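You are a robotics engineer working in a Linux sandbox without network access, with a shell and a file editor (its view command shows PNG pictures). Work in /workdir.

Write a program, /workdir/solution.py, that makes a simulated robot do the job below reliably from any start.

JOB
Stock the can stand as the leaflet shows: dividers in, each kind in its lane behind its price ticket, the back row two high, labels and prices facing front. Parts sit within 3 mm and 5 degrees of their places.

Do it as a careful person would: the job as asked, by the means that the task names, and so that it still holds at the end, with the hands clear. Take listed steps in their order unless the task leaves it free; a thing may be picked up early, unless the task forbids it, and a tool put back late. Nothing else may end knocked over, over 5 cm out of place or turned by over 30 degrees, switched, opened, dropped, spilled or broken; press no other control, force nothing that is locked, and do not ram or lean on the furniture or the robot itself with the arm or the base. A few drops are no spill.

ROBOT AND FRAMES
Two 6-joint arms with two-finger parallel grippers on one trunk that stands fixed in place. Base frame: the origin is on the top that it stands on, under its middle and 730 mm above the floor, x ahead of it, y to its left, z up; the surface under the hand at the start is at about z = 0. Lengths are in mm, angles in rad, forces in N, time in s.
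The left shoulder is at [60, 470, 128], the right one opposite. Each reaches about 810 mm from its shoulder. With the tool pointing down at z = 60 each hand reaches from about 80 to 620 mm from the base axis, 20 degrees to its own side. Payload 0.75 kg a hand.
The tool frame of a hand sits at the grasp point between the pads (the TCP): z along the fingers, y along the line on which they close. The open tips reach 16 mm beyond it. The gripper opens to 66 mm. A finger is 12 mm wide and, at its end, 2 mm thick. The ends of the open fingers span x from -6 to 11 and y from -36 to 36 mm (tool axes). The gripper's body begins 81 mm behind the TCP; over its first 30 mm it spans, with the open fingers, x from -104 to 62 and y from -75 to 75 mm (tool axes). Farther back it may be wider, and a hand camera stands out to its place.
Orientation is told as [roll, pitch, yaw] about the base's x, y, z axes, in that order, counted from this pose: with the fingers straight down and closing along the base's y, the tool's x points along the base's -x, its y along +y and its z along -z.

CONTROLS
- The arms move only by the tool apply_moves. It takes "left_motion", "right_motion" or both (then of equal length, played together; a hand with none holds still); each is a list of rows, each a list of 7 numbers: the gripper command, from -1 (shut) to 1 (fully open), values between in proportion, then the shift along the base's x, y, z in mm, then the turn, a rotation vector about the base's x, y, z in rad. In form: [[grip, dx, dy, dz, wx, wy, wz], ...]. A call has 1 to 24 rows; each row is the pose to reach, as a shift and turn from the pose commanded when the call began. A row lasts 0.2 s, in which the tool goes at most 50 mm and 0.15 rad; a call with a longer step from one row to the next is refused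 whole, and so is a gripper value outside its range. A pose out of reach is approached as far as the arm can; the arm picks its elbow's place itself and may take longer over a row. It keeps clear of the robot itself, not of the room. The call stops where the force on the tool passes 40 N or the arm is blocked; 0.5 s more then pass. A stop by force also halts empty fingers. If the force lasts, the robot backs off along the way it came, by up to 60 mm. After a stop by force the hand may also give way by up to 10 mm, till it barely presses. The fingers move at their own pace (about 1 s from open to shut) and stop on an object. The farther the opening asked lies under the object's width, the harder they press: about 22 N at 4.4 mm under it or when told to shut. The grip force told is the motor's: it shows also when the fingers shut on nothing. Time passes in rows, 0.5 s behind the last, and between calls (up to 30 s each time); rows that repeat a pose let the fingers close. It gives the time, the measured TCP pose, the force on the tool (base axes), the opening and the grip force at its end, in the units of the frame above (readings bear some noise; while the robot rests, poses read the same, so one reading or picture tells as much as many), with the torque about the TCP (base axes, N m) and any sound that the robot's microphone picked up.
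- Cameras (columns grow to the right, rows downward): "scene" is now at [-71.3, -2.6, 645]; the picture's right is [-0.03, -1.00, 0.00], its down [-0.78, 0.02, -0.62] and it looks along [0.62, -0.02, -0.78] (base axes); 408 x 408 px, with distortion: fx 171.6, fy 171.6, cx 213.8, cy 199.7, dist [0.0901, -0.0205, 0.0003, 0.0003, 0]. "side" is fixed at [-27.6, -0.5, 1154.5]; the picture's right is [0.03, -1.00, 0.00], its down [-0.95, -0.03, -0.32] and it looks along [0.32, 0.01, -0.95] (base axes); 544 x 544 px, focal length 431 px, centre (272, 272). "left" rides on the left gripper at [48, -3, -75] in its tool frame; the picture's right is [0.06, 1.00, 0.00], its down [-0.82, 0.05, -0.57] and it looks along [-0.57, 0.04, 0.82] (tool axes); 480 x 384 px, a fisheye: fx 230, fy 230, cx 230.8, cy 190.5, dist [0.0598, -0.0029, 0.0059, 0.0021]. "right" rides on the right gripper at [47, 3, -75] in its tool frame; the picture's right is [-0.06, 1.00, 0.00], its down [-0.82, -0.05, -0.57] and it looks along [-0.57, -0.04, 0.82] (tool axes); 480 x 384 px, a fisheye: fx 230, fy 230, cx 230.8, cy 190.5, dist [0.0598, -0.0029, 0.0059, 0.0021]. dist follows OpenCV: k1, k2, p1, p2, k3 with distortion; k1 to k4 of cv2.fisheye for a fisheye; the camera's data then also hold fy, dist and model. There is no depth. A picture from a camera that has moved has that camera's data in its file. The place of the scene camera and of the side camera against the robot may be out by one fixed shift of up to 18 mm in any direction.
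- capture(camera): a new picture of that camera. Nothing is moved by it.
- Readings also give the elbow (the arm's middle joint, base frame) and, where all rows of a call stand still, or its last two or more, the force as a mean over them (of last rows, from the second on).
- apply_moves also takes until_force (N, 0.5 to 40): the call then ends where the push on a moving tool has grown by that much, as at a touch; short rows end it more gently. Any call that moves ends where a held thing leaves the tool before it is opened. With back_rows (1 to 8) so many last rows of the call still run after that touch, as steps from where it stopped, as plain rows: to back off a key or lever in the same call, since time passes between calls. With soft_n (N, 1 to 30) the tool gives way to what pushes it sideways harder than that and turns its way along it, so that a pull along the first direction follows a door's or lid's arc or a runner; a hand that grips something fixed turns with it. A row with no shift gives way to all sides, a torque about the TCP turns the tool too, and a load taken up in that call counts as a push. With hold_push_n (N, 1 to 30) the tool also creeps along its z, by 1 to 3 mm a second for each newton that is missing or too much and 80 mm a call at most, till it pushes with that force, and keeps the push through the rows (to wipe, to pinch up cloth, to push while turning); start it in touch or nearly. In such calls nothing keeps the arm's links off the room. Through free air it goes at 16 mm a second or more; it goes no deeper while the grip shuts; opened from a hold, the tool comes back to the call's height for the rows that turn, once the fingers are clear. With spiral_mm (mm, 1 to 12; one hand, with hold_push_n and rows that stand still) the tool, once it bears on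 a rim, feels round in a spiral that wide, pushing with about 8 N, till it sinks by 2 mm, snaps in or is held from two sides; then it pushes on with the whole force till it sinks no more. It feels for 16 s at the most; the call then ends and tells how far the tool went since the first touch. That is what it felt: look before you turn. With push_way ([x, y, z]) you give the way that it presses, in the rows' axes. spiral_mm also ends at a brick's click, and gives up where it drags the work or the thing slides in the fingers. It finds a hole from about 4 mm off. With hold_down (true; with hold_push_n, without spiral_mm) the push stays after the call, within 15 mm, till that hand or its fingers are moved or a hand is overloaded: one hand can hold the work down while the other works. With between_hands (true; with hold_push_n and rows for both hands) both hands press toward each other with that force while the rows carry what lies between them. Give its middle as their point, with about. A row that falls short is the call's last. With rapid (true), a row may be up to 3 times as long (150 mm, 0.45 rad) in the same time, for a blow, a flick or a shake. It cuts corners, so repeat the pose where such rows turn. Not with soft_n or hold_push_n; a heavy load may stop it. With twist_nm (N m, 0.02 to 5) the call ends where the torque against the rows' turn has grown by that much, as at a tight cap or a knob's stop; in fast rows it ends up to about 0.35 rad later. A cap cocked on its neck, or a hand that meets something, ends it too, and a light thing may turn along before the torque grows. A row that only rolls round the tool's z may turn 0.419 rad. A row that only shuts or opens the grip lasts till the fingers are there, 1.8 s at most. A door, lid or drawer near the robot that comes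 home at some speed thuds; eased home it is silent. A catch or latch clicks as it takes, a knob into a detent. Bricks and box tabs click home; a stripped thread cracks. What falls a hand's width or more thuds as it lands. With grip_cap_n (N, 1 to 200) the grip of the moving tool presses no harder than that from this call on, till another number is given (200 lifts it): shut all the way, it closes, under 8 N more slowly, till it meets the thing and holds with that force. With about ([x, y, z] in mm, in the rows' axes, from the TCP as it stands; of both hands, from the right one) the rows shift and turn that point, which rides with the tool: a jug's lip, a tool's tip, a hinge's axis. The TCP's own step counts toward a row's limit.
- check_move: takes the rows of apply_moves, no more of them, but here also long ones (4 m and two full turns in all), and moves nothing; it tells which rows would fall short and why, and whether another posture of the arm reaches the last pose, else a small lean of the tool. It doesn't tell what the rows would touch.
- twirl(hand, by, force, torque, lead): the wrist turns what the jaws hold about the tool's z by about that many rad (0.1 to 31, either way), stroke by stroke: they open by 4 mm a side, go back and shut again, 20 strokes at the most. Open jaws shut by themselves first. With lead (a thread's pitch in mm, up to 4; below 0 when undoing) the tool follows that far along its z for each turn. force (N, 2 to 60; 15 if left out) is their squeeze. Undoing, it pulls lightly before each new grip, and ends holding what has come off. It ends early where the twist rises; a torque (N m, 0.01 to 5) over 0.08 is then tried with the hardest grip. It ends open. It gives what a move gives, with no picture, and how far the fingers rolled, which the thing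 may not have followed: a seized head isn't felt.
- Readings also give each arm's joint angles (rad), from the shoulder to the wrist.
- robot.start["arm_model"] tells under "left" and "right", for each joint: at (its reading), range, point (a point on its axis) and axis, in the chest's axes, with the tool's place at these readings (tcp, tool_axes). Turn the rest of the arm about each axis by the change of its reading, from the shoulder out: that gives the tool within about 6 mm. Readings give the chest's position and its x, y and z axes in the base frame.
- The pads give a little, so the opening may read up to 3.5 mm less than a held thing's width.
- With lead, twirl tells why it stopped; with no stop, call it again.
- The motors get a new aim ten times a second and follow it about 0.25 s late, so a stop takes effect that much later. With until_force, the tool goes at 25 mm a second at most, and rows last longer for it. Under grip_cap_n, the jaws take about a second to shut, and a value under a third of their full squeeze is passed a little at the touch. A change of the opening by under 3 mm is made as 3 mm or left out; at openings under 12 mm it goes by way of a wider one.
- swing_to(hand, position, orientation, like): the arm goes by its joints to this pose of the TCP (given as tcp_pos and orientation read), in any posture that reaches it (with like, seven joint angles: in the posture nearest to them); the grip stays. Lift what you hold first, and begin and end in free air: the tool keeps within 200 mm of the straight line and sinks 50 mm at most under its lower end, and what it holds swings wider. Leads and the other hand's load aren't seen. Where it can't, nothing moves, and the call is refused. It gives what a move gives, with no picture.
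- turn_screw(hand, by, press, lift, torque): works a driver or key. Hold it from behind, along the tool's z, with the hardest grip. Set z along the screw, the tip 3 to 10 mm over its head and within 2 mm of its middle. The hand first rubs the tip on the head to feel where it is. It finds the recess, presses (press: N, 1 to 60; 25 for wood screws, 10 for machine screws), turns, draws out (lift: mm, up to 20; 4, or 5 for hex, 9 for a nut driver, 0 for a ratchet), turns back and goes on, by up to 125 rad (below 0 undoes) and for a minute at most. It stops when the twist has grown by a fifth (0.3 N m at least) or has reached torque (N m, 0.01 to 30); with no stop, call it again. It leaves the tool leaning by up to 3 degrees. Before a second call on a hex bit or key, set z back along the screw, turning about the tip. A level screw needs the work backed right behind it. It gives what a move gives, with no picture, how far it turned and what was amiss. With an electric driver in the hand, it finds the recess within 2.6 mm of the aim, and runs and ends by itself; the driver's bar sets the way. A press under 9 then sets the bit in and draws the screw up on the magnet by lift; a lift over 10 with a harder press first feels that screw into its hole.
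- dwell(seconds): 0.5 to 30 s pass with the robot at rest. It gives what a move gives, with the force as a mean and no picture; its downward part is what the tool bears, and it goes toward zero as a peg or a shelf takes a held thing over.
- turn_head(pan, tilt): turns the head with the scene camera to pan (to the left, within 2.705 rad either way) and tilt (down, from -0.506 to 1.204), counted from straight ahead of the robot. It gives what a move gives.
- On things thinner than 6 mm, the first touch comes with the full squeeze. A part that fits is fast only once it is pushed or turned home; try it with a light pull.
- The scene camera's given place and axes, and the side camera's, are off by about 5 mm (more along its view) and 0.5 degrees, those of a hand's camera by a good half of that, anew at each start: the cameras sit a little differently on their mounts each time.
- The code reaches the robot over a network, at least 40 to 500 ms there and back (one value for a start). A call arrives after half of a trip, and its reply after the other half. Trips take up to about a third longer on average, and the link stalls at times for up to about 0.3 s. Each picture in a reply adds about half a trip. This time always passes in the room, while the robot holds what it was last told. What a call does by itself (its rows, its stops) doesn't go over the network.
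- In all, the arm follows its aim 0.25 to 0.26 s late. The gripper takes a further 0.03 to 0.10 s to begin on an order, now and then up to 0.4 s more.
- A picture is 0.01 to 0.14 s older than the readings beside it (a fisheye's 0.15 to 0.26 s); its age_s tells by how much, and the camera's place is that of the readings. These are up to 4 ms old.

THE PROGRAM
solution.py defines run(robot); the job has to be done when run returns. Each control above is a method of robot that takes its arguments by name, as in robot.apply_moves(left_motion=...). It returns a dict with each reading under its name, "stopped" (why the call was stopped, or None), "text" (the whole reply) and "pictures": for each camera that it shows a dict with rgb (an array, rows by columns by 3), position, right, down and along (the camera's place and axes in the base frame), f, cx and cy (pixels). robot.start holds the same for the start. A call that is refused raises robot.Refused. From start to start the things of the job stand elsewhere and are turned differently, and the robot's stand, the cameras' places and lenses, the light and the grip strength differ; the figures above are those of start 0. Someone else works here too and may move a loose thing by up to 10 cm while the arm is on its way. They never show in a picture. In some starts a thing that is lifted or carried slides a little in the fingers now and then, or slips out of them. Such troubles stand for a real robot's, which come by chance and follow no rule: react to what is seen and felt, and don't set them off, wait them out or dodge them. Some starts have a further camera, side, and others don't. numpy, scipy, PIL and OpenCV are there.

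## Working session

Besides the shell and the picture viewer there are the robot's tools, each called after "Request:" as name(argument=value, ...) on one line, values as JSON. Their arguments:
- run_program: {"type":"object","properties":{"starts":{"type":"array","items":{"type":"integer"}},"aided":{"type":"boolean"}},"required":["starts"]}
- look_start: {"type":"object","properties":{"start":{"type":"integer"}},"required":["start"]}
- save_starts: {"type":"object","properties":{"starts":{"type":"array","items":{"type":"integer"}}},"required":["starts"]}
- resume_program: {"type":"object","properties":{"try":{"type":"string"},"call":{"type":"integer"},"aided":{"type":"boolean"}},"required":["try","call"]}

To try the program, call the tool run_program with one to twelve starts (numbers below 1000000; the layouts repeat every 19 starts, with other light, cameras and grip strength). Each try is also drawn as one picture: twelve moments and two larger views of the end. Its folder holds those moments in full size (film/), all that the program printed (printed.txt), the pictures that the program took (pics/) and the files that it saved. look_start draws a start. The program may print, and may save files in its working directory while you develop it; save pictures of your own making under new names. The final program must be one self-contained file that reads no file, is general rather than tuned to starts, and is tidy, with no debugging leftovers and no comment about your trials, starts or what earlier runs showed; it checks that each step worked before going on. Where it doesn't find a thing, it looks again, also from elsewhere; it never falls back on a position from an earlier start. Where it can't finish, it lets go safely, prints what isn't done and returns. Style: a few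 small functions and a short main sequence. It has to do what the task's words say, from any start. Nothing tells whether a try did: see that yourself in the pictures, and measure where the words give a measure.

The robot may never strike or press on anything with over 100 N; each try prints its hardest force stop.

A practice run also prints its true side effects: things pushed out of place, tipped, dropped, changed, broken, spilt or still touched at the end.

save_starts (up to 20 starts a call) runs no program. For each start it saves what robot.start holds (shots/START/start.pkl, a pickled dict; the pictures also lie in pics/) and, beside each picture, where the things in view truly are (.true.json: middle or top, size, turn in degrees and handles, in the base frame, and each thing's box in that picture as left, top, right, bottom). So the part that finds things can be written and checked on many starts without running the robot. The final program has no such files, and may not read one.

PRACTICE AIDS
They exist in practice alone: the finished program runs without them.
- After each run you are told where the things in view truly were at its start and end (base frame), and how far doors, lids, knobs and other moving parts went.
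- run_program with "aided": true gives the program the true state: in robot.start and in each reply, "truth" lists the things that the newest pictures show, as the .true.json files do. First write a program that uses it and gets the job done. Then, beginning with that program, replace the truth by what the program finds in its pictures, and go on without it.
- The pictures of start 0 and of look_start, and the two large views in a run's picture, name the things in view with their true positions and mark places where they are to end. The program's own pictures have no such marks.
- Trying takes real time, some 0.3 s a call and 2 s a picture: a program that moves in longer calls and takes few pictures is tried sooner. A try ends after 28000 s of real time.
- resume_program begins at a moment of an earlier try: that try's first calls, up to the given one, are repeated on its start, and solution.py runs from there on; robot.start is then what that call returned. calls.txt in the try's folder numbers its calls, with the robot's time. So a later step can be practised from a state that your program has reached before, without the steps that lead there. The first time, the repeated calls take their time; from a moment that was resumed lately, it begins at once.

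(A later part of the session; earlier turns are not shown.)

```bash
cd /workdir && cat src/70_skills.py src/80_job.py
```

```text
# ---------------------------------------------------------------- looking at parts

LOOKOUTS = [(170, 120), (80, 120), (50, 220), (130, 220), (220, 220),
            (310, 230), (370, 390), (280, 400), (190, 400), (110, 390)]
SEEMS_FARTHER = 0.5  # mm by which the fit overrates the distance of a can that is seen from its side


def survey(scene, height):
    """Looks over the table with both hands and notes all parts but those that are known to be in the stand."""
    views = []
    for arm in scene.arms:
        arm.set_grip(OPEN)
        for ahead, y in LOOKOUTS:
            travel(scene, arm, hand_pose((arm.shoulder[0] + ahead, arm.side * y, height), 0, 0))
            views.append(scene.look(arm))
    hints = [(part.shape, part.colour, part.pose) for part in scene.parts] + layout()
    scene.parts = [part for part in scene.resting()
                   if in_stand(part.pose) and not toppled(part.pose) and not gone(views, part)]
    for view in views:
        view.around = [thing for thing in view.around if thing[0] is STAND or thing[0] in scene.parts]
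    wanted = collections.Counter((shape, colour) for shape, colour, _ in layout())
    wanted.subtract((part.shape, part.colour) for part in scene.parts)
    for part in find_parts(views, wanted, hints):
        scene.parts.append(part)
        if part.shape is CAN:
            part.pose = oriented(views, part)
    scene.holders = scene.holders or find_holders(scene.parts)
    if len(scene.parts) < len(layout()) and scene.setbacks < 3:
        raise Trouble("not all parts were found")


def gone(views, part):
    """Whether a can has been knocked out of its place, as far as the pictures show that."""
    near = clearest(views, part.shape, part.pose, 5, part)
    hits, count = sum(tint_counts(view, part.shape, part.colour, part.pose, part) for view in near)
    return part.shape is CAN and count > 60 and hits < 0.35 * count


def leeway(part, shift):
    """How a resting part may lie off its noted pose; a slot of the stand leaves it only its own plane."""
    if toppled(part.pose):
        return doubt((shift, shift, 1.5), (1.5, 1.5, 3), pose(part.shape.middle, six(inv(part.pose))[3:]))
    if part.shape is CAN and stacked(part.pose):
        return doubt((min(shift, 2.0), min(shift, 2.0), 1.2), (2, 2, 0.05), pose((0, 0, 30)))
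    if part.shape is CAN:
        return doubt((shift, shift, 0.3 if in_stand(part.pose) else 1.0), (0.1, 0.1, 0.05))
    if in_stand(part.pose):
        return doubt((0.4, 0.8, 3), (5, 0.7, 0.4)) if part.shape is TICKET else doubt((0.8, 0.4, 3), (0.4, 1.5, 0.2))
    turn = min(shift, 6.0)
    return doubt((shift, shift, 0.6), (1.2, 0.6, turn) if part.shape is DIVIDER else (0.8, 1.5, turn))


def sight(scene, view, part, shift):
    """Corrects a resting part's pose from a picture, or finds that the part is missing."""
    fit = relocate(view, part.shape, part.pose, leeway(part, shift), leeway(part, 9.0), part)
    hits, count = tint_counts(view, part.shape, part.colour, fit.pose, part)
    if fit.amount < 10 or fit.support < np.interp(hits / (count + 3), (0, 0.35, 0.85), (0.55, 0.4, 0.28)):
        part.missing = True
        raise Trouble(f"the {part} is not where it was")
    part.pose = fit.pose


def glimpse(view, part, shift):
    """Corrects the pose of a part that is mostly hidden, if enough of it shows."""
    fit = locate(view, part.shape, part.pose, leeway(part, shift), part)
    if fit.amount > 12 and fit.support > 0.55:
        part.pose = fit.pose


def inspect(scene, arm, part, grasp):
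    """Looks at a part from just before its grasp, and notes where it is and which way it faces."""
    back, aside, up = HANDLING[part.shape].peek
    tips = part.pose @ grasp
    level = flat(*tips[:3, 3], heading_of(tips))
    point = carry(level, (-back, aside * np.sign(carry(inv(level), arm.shoulder)[1]), up))
    upright = hand_pose(point, heading_of(tips), 12 * DEG)
    if part.shape is TICKET:
        heading = yaw_of(part.pose) + np.sign(carry(inv(part.pose), arm.shoulder)[1]) * -40 * DEG
        upright = hand_pose(carry(flat(*tips[:3, 3], heading), (-35, 0, 55)), heading, 15 * DEG)
    arm.set_grip(OPEN)
    easy = part.shape is not CAN and strain(arm, upright) < 5
    travel(scene, arm, upright if easy else moved(tips, point - tips[:3, 3]))
    view = scene.look(arm)
    sight(scene, view, part, 4.0)
    if part.shape is CAN:
        eye = view.eye(part.pose)[:2]
        part.pose = part.pose @ flat(*eye * SEEMS_FARTHER / np.linalg.norm(eye), 0, label_turn([view], part, part.pose))


def squared(shape, hold):
    """A part's pose in the hand, made to lie evenly between the pads."""
    across = hold[1, :3] * (1, 1, 0) if shape is CAN else hold[1, :3].round()
    hold = pose(turn=np.cross(hold[:3, :3] @ across, (0, 1, 0))) @ hold
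    hold[1, 3] = 0
    return hold


def check_hold(scene, arm):
    """Looks at the part in the hand and notes how it sits in the fingers; a can may also have turned there."""
    part = arm.held
    view = scene.look(arm)
    if abs(arm.opening - HANDLING[part.shape].width + 1) > (5 if part.shape is CAN else 1.9):
        arm.lose()
    arm.hold = squared(part.shape, arm.hold)
    fit_hold(view, arm, *((0.2, 0.37) if part.shape is DIVIDER else (1.8, 0.48)))
    if part.shape is CAN and not toppled(part.pose):
        turn = label_turn([view], part, arm.tips @ arm.hold)
        if 1.5 * DEG < abs(turn) < 10 * DEG:
            arm.hold = arm.hold @ flat(0, 0, 0, turn)
    return view


def fit_hold(view, arm, slide, good):
    """Notes where a picture shows the held part, which can slide and turn only along the pads."""
    aside, roll = (0.8, 0.3) if arm.held.shape is CAN else (0.2, 0.1)
    near, wide = (doubt((far, aside, far), (roll, min(1.5 * far, 8), roll), inv(arm.hold)) for far in (slide, 9.0))
    fit = relocate(view, arm.held.shape.lifted, arm.tips @ arm.hold, near, wide, arm.held, good)
    if fit.support > 0.35:
        arm.hold = inv(arm.tips) @ fit.pose


def watch(scene, arm):
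    """Has the other hand see how the part sits lengthwise, which the holding hand's own camera cannot."""
    helper = scene.other(arm)
    if helper.parked:
        helper.set_grip(OPEN)
        spot = 50, arm.tips[1, 3] + helper.side * 205, 160
        route(scene, helper, hand_pose(spot, -helper.side * 80 * DEG, 25 * DEG))
    fit_hold(scene.look(helper), arm, 3.0, 0.6)


# ---------------------------------------------------------------- taking and putting

DIVIDER_APPROACH = -7, 0, 112
DAB_AIM = 0.1, 0.2, 0


def take(scene, arm, part, grasp):
    """Grips a part and lifts it out of whatever it stands in."""
    upright, above = not toppled(part.pose), top_of(part) - (part.pose @ grasp)[2, 3] + 12
    travel(scene, arm, drawn_up(part.pose @ grasp, above))
    sight(scene, scene.look(arm), part, 1.5 if upright else 5.0)
    tips = part.pose @ grasp
    if upright:
        tips[:3, :3] = (flat(0, 0, 0, yaw_of(part.pose)) @ grasp)[:3, :3]
    arm.set_grip(handling_of(part).opening)
    arm.settle(drawn_up(tips, above), 2.0)
    arm.glide(tips, pace=12.0)
    arm.settle(tips, 1.2)
    arm.set_grip(SHUT)
    arm.held, arm.hold = part, inv(arm.tips) @ part.pose
    arm.glide(raised(arm.tips, clear_height(scene, part, part.pose, 25) + 8), pace=12.0)
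    view = check_hold(scene, arm)
    if part.shape is CAN and upright:
        turn = label_turn([view], part, arm.tips @ arm.hold)
        arm.hold = arm.hold @ flat(0, 0, 0, turn)
        if abs(turn) > 10 * DEG:
            raise Trouble(f"the {part} sits in the hand the wrong way round")


def top_of(part):
    return carry(part.pose, part.shape.shell)[:, 2].max()


def clear_height(scene, part, T, least=0):
    """How far above T a part is clear of the things around it."""
    return next(h for h in range(least, 400, 3) if scene.clearance(carry(raised(T, h), part.shape.shell), part) > 5.5)


def line_up(scene, arm, goal, within):
    """Brings the part in the hand to just above a pose, by sight."""
    arm.glide(raised(goal, 7) @ inv(arm.hold), pace=12.0)
    check_hold(scene, arm)
    arm.settle(raised(goal, 6.5), within, arm.hold)


def height_over(arm, T):
    return (arm.tips @ arm.hold - T)[2, 3]


def press(arm, *goals):
    """Moves the part in the hand through poses, as far as it goes."""
    arm.glide(*[goal @ inv(arm.hold) for goal in goals], pace=6.0, free=False)


def to_and_fro(way, reaches):
    return [np.outer(np.interp(range(1, 23), (0, 6, 17, 22), (0, reach, -reach, 0)), way) for reach in reaches]


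def work_down(arm, goal, sways, depth=4.0):
    """Shifts the part in the hand over a pose and sways it down to that height; tells whether it got there."""
    shift = (goal - arm.tips @ arm.hold)[:2, 3]
    for sway in sways:
        arm.feel(shift, sway * (1 if sway[0] @ shift >= 0 else -1), depth)
        shift = np.zeros(2)
        if height_over(arm, goal) < 0:
            return True
    return False


def enter_slot(scene, arm, rim, across):
    """Lowers the part onto the mouth of its slot and feels to both sides; tells whether it sank in."""
    line_up(scene, arm, rim, 1.0)
    arm.dip(max(2.5, height_over(arm, rim) - 1.5))
    return work_down(arm, raised(rim, -3.2), to_and_fro(across, (1.5, 1.5, 2.2, 3.0, 3.5)))


def seat_ticket(scene, arm, target):
    """Enters the slot with the nearer corner first, and works the ticket down along the slot's nearer end."""
    near = np.sign(arm.shoulder[1])
    corner = pose((0, 25 * near, 0))
    tipped = target @ corner @ pose(turn=(-7 * DEG * near, 0, 0)) @ inv(corner)
    if enter_slot(scene, arm, moved(tipped, (0, -3 * near, LIP_TOP - target[2, 3])), (1, 0)):
        work_down(arm, moved(target, (0, 2 * near, 6)), to_and_fro((0, 1), (1.0, 1.0, 1.5, 2.0, 2.5)))
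    return height_over(arm, target) < 7


def seat_divider(scene, arm, target):
    """Enters the gap in the middle rail clear of the back wall, slides to that wall, and goes down along it."""
    watch(scene, arm)
    arm.settle(moved(target, DIVIDER_APPROACH), 2.0, arm.hold)
    if enter_slot(scene, arm, moved(target, (-7, 0, RAIL_TOP - target[2, 3])), (0, 1)):
        for x, z in (-6, 38), (2, 33), (1, -4):
            press(arm, moved(target, (x, 0, z)))
    return height_over(arm, target) < 7


def set_down(scene, arm, target):
    """Stands the part on a level floor."""
    over = raised(target, clear_height(scene, arm.held, target))
    arm.glide(over @ inv(arm.hold), pace=12.0)
    arm.settle(over, 1.5, arm.hold)
    line_up(scene, arm, moved(target, -arm.swing(target, 6.5)), 0.9)
    for _ in range(2):
        if height_over(arm, target) > 1.2:
            arm.dip(height_over(arm, target) + 2, free=False)
    return height_over(arm, target) < 3


def nest(scene, arm, target):
    """Dabs the can onto the one below until its foot drops into that one's rim, a closer fit than the arm's aim."""
    lower = min(scene.resting(), key=lambda part: np.linalg.norm((part.pose - raised(target, -CAN_HEIGHT))[:3, 3]))
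    for dab in range(12):
        arm.glide(flat(*lower.pose[:2, 3], target[2, 3] + CAN_FOOT + 8) @ inv(arm.hold), pace=12.0)
        glimpse(check_hold(scene, arm), lower, 1.0)
        if apart(lower.pose, target) > 2.3:
            lower.placed = False
            raise Upset(f"the lower {lower} has shifted")
        rim = flat(*lower.pose[:2, 3], target[2, 3] + CAN_FOOT)
        search = np.clip(0.2 * dab - 0.2, 0, 1.1) * np.array([np.cos(2.4 * dab), np.sin(2.4 * dab), 0])
        aim = moved(rim, carry(flat(0, 0, 7.5, heading_of(arm.tips)), search + DAB_AIM))
        arm.settle(aim, 0.7, arm.hold, height=5.0)
        arm.dip(height_over(arm, rim) + 5, free=False)
        if height_over(arm, rim) < -0.8:
            check_hold(scene, arm)
            if height_over(arm, rim) < -1.5:
                return True
        arm.dip(-12, free=False)
        arm.glide(raised(rim, 24) @ inv(arm.hold), pace=12.0)
    return False


def put(scene, arm, target):
    """Carries the part in the hand to a target, sets it down or into its slot, and lets go."""
    part = arm.held
    seat = nest if stacked(target) else {TICKET: seat_ticket, DIVIDER: seat_divider}.get(part.shape, set_down)
    seat = seat if in_stand(target) else set_down
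    over = moved(target, DIVIDER_APPROACH if seat is seat_divider else (0, 0, clear_height(scene, part, target) + 16))
    for _ in range(5):
        try:
            route(scene, arm, over @ inv(arm.hold))
            check_hold(scene, arm)
            if seat(scene, arm, target):
                return let_go(arm, target)
        except Upset:
            raise
        except Trouble as trouble:
            if not arm.held:
                raise
            print(trouble)
        lift_clear(scene, arm)
    raise Trouble(f"the {part} does not go into its place")


def lift_clear(scene, arm):
    arm.glide(raised(arm.tips, clear_height(scene, arm.held, arm.tips @ arm.hold, 15)), pace=12.0)


def let_go(arm, target):
    """Opens the fingers and draws them up and off the part."""
    part, arm.held = arm.held, None
    opening, loose = handling_of(part).opening, part.shape is CAN or not in_stand(target)
    part.pose = moved(target, loose * gap(target, arm.tips @ arm.hold) * (1, 1, 0, 0, 0, 1))
    arm.set_grip(opening)
    arm.glide(drawn_up(arm.tips, top_of(part) + 14 - arm.tips[2, 3]), pace=12.0)


def rescue(scene, part):
    """Stands a stray can on the table, if need be by first laying it down there; tells whether it could be got at."""
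    for _ in range(3):
        leg = plan(scene, [part], table_places(scene, part, range(0, 360, 30)))
        if not leg:
            return False
        _, arm, grasp, target = leg
        take(scene, arm, part, grasp)
        put(scene, arm, target)
        if not toppled(target):
            return True
    raise Trouble(f"the {part} still lies on its side")


# ---------------------------------------------------------------- the job

STRICT, LENIENT = (1.6, 2.5, 3.2), (2.8, 3.3, 4.5)


def layout():
    """Shape, colour and place of each part, step by step as on the leaflet; inner lanes come before outer ones."""
    lanes = ("yellow", PITCH / 2), ("red", -PITCH / 2), ("green", -1.5 * PITCH), ("blue", 1.5 * PITCH)
    front, back = (LIP_BACK + RAIL_FRONT) / 2, (RAIL_BACK + WALL_FRONT) / 2
    places = [(DIVIDER, "white", flat((LIP_BACK + WALL_FRONT) / 2, y, 8)) for y in (-PITCH, 0, PITCH)]
    places += [(TICKET, colour, flat(TICKET_SLOT, y, 13.3)) for colour, y in sorted(lanes, key=lambda lane: -lane[1])]
    for x, z in (back, BACK_FLOOR), (front, FRONT_FLOOR), (back, BACK_FLOOR + CAN_HEIGHT - CAN_FOOT):
        places += [(CAN, colour, flat(x, y, z)) for colour, y in lanes]
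    return places


def is_at(T, place, limits=STRICT):
    """Whether a part at T is within limits (mm aside, mm up, degrees) of a place; its nesting centres a top can."""
    miss = gap(place, T)
    return np.less((apart(T, place) - 3.2 * stacked(place), miss[2], np.linalg.norm(miss[3:]) / DEG), limits).all()


def occupants(scene, place):
    return [part for part in scene.resting() if np.linalg.norm((part.pose - place)[:3, 3]) < 20]


def open_places(scene):
    return [entry for entry in layout() if not any(part.placed for part in occupants(scene, entry[2]))]


def current_step(scene):
    """The open places of the first step that is not done; the places of a step lie at one height."""
    places = open_places(scene)
    return [entry for entry in places if entry[2][2, 3] == places[0][2][2, 3]]


def strays(scene):
    """The cans that lie or lean, or that stand in the stand where they are not wanted; the highest first."""
    wanted = [part for _, colour, place in current_step(scene)
              for part in occupants(scene, place) if part.colour == colour]
    cans = [part for part in scene.resting() if part.shape is CAN and not part.placed]
    cans = [can for can in cans if toppled(can.pose) or in_stand(can.pose) and can not in wanted]
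    return sorted(cans, key=top_of, reverse=True)


def next_place(scene):
    """The next place of the current step for which parts stand ready, and those parts."""
    for shape, colour, place in current_step(scene):
        parts = [part for part in occupants(scene, place) or scene.resting()
                 if (part.shape, part.colour, part.placed, toppled(part.pose)) == (shape, colour, False, False)]
        if parts:
            return place, parts
    raise Trouble(f"no {colour} {shape.name} is within reach")


def fill(scene, place, parts):
    """Brings one of the parts to a place, by way of a stopover where that is needed, and sees that it sits there."""
    for _ in range(6):
        leg = plan(scene, parts, [place])
        if not leg:
            raise Trouble(f"no hand can bring a {parts[0]} to its place")
        part, arm, grasp, target = leg
        known = part.pose
        inspect(scene, arm, part, grasp)
        if not is_at(part.pose, place) and abs(wrap(yaw_of(part.pose) - yaw_of(known))) < 8 * DEG:
            take(scene, arm, part, grasp)
            put(scene, arm, target)
            inspect(scene, arm, part, grasp)
            parts = [part]
        part.placed = is_at(part.pose, place)
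        if part.placed:
            return
    raise Trouble(f"the {part} is not in its place")


def review(scene):
    """Looks at the full stand from its front; a front or top can that seems out of place has to be seen to again."""
    views = []
    for arm, y in itertools.product(scene.arms, (130, 40)):
        arm.set_grip(OPEN)
        travel(scene, arm, hand_pose((-60, arm.side * y, 200), -arm.side * 25 * DEG, 25 * DEG))
        views.append(scene.look(arm))
    for _, colour, place in layout()[-8:]:
        for part in occupants(scene, place):
            score, T = judge(views, CAN, colour, part.pose, part)
            part.placed = score > 0.35 and is_at(T @ flat(0, 0, 0, label_turn(views, part, T)), place, LENIENT)


def withdraw(scene):
    """Frees both hands after a mishap, standing what they still hold on the table, and takes them up."""
    for arm in scene.arms:
        if arm.held:
            lift_clear(scene, arm)
            spots = [flat(-100, arm.side * y, 0, yaw_of(arm.tips @ arm.hold)) for y in (80, 0, 160, -80)]
            spots = vacant(scene, arm.held, spots, 85) or spots
            put(scene, arm, arm.held.pose if toppled(arm.held.pose) else spots[0])
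        elif not arm.parked:
            arm.set_grip(max(arm.grip, min(OPEN, arm.opening + 10)))
            arm.glide(raised(arm.tips, np.clip(170 - arm.tips[2, 3], 10, 70)), pace=12.0)


def stock(scene):
    """Fills the places in their order; after each mishap it looks over the table anew, from another height."""
    mishaps, known = collections.Counter(), bool(scene.parts)
    while left := len(open_places(scene)):
        scene.setbacks = mishaps[left]
        try:
            if not known:
                withdraw(scene)
                survey(scene, (200, 170, 220, 150)[scene.setbacks % 4])
                known = True
            elif any(rescue(scene, part) for part in strays(scene)):
                known = False
            else:
                fill(scene, *next_place(scene))
        except Trouble as trouble:
            if scene.setbacks > 5:
                raise
            print(trouble)
            mishaps[left], known = mishaps[left] + 1, False


def finish(scene):
    """Takes both hands clear of the work and tells what is not done."""
    try:
        if open_places(scene):
            withdraw(scene)
        for arm in scene.arms:
            park(scene, arm)
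    except Trouble as trouble:
        print(trouble)
    for shape, colour, place in open_places(scene):
        print(f"Not done: the {colour} {shape.name} at {place[:3, 3].round()} mm in the stand")


def run(robot):
    scene = Scene(robot)
    try:
        find_stand(scene)
        for arm in scene.arms:
            calibrate_arm(scene, arm)
        stock(scene)
        review(scene)
        stock(scene)
    except (Trouble, robot.Refused) as trouble:
        print(trouble)
    finish(scene)
```

```bash
cd /workdir && cat src/50_scene.py; cat t96.py; cat t97.py; cat lg; cat dev/m2.py
```

```text
# ---------------------------------------------------------------- what is known of the scene

class Scene:
    """The robot, its calibration against the stand, and the parts as last seen."""

    def __init__(self, robot):
        self.robot, self.parts, self.holders, self.whites, self.setbacks = robot, [], [], {}, 0
        self.state = np.zeros(27)
        one_arm = [0.5 * DEG] * 3 + [3 * DEG, 2 * DEG, 3 * DEG] + [1.2] * 3 + [0.3 * DEG] * 3
        self.spread = np.diag(np.array([14, 14, 1.5 * DEG] + one_arm * 2) ** 2)
        self.left = Arm(robot, "left", self.state, slice(3, 15))
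        self.right = Arm(robot, "right", self.state, slice(15, 27))
        self.arms = self.left, self.right

    def capture(self, camera):
        view = View(self.robot.capture(camera=camera)["pictures"][camera], self.whites.get(camera, 1.0))
        view.around = [(STAND, STAND, np.eye(4), 0.5)]
        view.around += [(part, part.shape, part.pose, 1.0) for part in self.resting()]
        for arm in self.arms:
            if arm.held and arm.name != camera:
                view.around += [(arm, finger_shape(arm.opening), arm.tips, 2.0), (arm, BODY, arm.tips, 0.0)]
                view.around.append((arm.held, arm.held.shape, arm.tips @ arm.hold, 2.0))
        return view

    def other(self, arm):
        return self.right if arm is self.left else self.left

    def resting(self):
        return [part for part in self.parts if not part.missing and part not in (self.left.held, self.right.held)]

    def clearance(self, points, but=None):
        """How far these points stay from the table and from all that stands on it."""
        least = points[:, 2].min()
        things = [(STAND, np.eye(4)), (BOUNDS, np.eye(4))] + self.holders
        for shape, T in things + [(part.shape, part.pose) for part in self.resting() if part is not but]:
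            near = ((points - carry(T, shape.middle)) ** 2).sum(1) < (shape.radius + 20) ** 2
            if near.any():
                least = min(least, shape.distance(carry(inv(T), points[near])).min())
        return least

    def look(self, arm, draws=0):
        """A picture from a hand; what it shows of the stand corrects the arm's calibration."""
        view = self.capture(arm.name)
        view.pose = arm.modelled(self.state) @ arm.mount
        view.in_hand = [(arm, finger_shape(arm.opening), inv(arm.mount), 1.5)]
        if arm.held:
            view.in_hand.append((arm.held, arm.held.shape, inv(arm.mount) @ arm.hold, 2.0))
        self.calibrate(arm, view, draws)
        arm.bias = inv(arm.modelled(self.state)) @ view.pose @ inv(arm.mount)
        return view

    def calibrate(self, arm, view, draws):
        """One step of a Kalman filter: the stand's pose in the picture against the expected one."""
        back, steps = inv(arm.modelled(self.state)), 0.01 * np.sqrt(np.diag(self.spread))
        slope = np.stack([-six(arm.modelled(self.state + step) @ back) / step.sum() for step in np.diag(steps)], 1)
        spread = slope @ self.spread @ slope.T + doubt(0.7, 0.2, view.pose)
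        view.fit = fit = locate(view, STAND, np.eye(4), spread, STAND, draws)
        view.sure = fit.amount > 40 and fit.support > 0.42 and oddness(np.eye(4), fit.pose, spread) < 60
        if view.sure:
            gain = self.spread @ slope.T
            self.state += gain @ np.linalg.solve(spread, six(fit.pose))
            self.spread -= gain @ np.linalg.solve(spread + np.linalg.inv(fit.firmness + 1e-6 * np.eye(6)), gain.T)
            view.pose = inv(fit.pose) @ view.pose


def find_stand(scene):
    """Finds the stand in the head camera's picture, and so the robot's place in the stand's frame."""
    for pan, tilt in (0, 0.95), (0.3, 0.8), (-0.3, 0.8):
        scene.robot.turn_head(pan=pan, tilt=tilt)
        view = scene.capture("scene")
        grid = np.array([(x, y, 0, 0, 0, 0) for x in range(-120, 121, 5) for y in range(-120, 121, 5)], float)
        starts = []
        for y, yaw in itertools.product((-120, 120), np.arange(-24, 25, 4) * DEG):
            scores = edge_scores(view, STAND, flat(320, y, 0, yaw), grid, STAND, 1.0)
            starts.append((scores.max(), flat(320, y, 0, yaw) @ pose(grid[scores.argmax(), :3])))
        starts = [T for _, T in sorted(starts, key=lambda start: -start[0])[:6]]
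        fits = [locate(view, STAND, T, doubt(8, (0.6, 0.6, 4)), STAND) for T in starts]
        fit = max(fits, key=lambda fit: fit.support)
        if fit.support > 0.4:
            base = inv(flat(*fit.pose[:2, 3], 0, yaw_of(fit.pose)))
            scene.state[:3] = *base[:2, 3], yaw_of(base)
            return
    raise Trouble("the stand was not found")


def colour_cast(views):
    """The strengths of red, green and blue in which the pictures show the grey stand."""
    points = np.mgrid[25:160:12, -120:121:12, 45:46].reshape(3, -1).T
    shown = [view.pixels(np.eye(4), points[view.shows(np.eye(4), points, STAND)]) for view in views]
    grey = np.median(np.concatenate([sample(view.rgb, uv[None])[0] for view, uv in zip(views, shown)]), 0)
    return grey / grey.mean()


def calibrate_arm(scene, arm):
    """Learns the camera's mount from the fingers, and its colour cast and the joints' offsets from the stand."""
    sure, side = [], arm.side
    vantages = (0, 130, 190, 35, 5), (10, 150, 170, 85, 10), (-10, 70, 160, 5, 20), (-40, 150, 230, 50, 0)
    for x, y, z, heading, tilt in vantages:
        travel(scene, arm, hand_pose((x, side * y, z), -side * heading * DEG, tilt * DEG))
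        if not sure:
            view = scene.capture(arm.name)
            view.pose, view.around = arm.mount, []
            fit = locate(view, finger_shape(arm.opening), np.eye(4), doubt(3.5, 0.3, arm.mount), draws=1500)
            if fit.support < 0.6:
                continue
            arm.mount = inv(fit.pose) @ arm.mount
        view = scene.look(arm, draws=6000)
        sure += [view] * int(view.sure)
        if len(sure) == 3:
            scene.whites[arm.name] = colour_cast(sure)
            return
    raise Trouble(f"the {arm.name} hand's camera did not make out the stand")
# offline: all surveys of given runs (20 views each); parts found against the truth
from surv import *
import time,sys
for run in sys.argv[1:]:
    run,*only=run.split(':')
    L=load('runs/'+run); txt=open(f'runs/{run}/dev.txt').read(); R=[r for r in L['views'] if 'mount' in r]
    calls=sorted({int(c) for c in re.findall(r'\[(\d+) \d+s\]  found',txt)})
    for call in [calls[int(i)] for i in only[0].split(',')] if only else calls:
        recs=[r for r in R if r['call']<=call][-20:]; V=views_of(recs); t=time.time()
        for v in V: v.around=[a for a in v.around if not toppled(a[2])]
        wanted=collections.Counter((s,c) for s,c,_ in layout()); wanted.subtract((a[1],a[0][0]) for a in V[0].around[1:])
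        P=find_parts(V,wanted,layout()); base=base_of(recs[-1]['state']); old=re.findall(r'\[%d \d+s\]  found (\w+) (\w+) (\S+) \[([^\]]*)'%call,txt)
        odd=[p for p in P if p.score<.5 or not any(o[0]==p.colour and np.linalg.norm(np.array(o[3].split()[:2],float)-p.pose[:2,3])<8 for o in old)]
        print(run,call,'%.0fs'%(time.time()-t),len(P),'of',sum(wanted.values()),*['| %s %.2f %s'%(p,p.score,carry(p.pose,p.shape.middle).round()) for p in odd],flush=True)
from surv import *
import time,sys
run='034_start79'; L=load('runs/'+run); R=[r for r in L['views'] if 'mount' in r]
for call in 566,1011,61:
    V=views_of([r for r in R if r['call']<=call][-20:]); T=flat(132,-410.5,5) if call>61 else flat(55.5,-321.8,5)
    for v in V: v.around=[a for a in v.around if not toppled(a[2])]
    for glare in 0,1:
        t=time.time(); P=standing_poses(V,CAN,'green',glare); S=spaced(P,99,9)
        print(call,glare,'%.0fs'%(time.time()-t),len(P),len(S),'rank',[(i,round(apart(U,T))) for i,U in enumerate(S) if apart(U,T)<12][:3])
    near=clearest(V,CAN,T,4); print('  judge %.2f'%judge(near,CAN,'green',T)[0],[tint_counts(v,CAN,'green',T) for v in near],[round(edge_scores(v,CAN,T,np.zeros((1,6)),None,2.0)[0],3) for v in near])
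#!/bin/bash
# lg run from to [exclude regex] [width]
awk -F'[][ ]' -v a=$2 -v b=$3 '$2>=a && $2<=b' runs/$1/dev.txt | grep -Ev "${4:-look}" | sed -E 's/ +/ /g; s/\[ /[/g; s/ [0-9]+s\]/]/' | cut -c1-${5:-150}
_run = run
_Scene_init = Scene.__init__
def _init(self, robot): _Scene_init(self, robot); SC.append(self)
Scene.__init__ = _init
wrapped('fill', before=lambda sc, place, parts: log('=====', parts[0], place[:3, 3]))
wrapped('rescue', before=lambda sc, p: log('STANDUP', p, carry(p.pose, CAN.middle), p.pose[:3, 2] * 100), after=lambda r, sc, p: log('STOOD', r, p, truth_near(sc, p)))
wrapped('nest', after=lambda r, sc, arm, t: log('NEST', arm.held, r, d6(gap(t, arm.tips @ arm.hold))))
wrapped('review', before=lambda *a: log('REVIEW')); wrapped('withdraw', before=lambda *a: log('WITHDRAW'))
wrapped('glimpse', after=lambda r, view, part, s: _sight('glimpse', view, part))
def main(robot):
    try: _run(robot)
    finally: LOG['state'] = SC[0].state; LOG['parts'] = [(p.shape.name, p.colour, p.pose, p.placed) for p in SC[0].parts]
run = dev(main)
```

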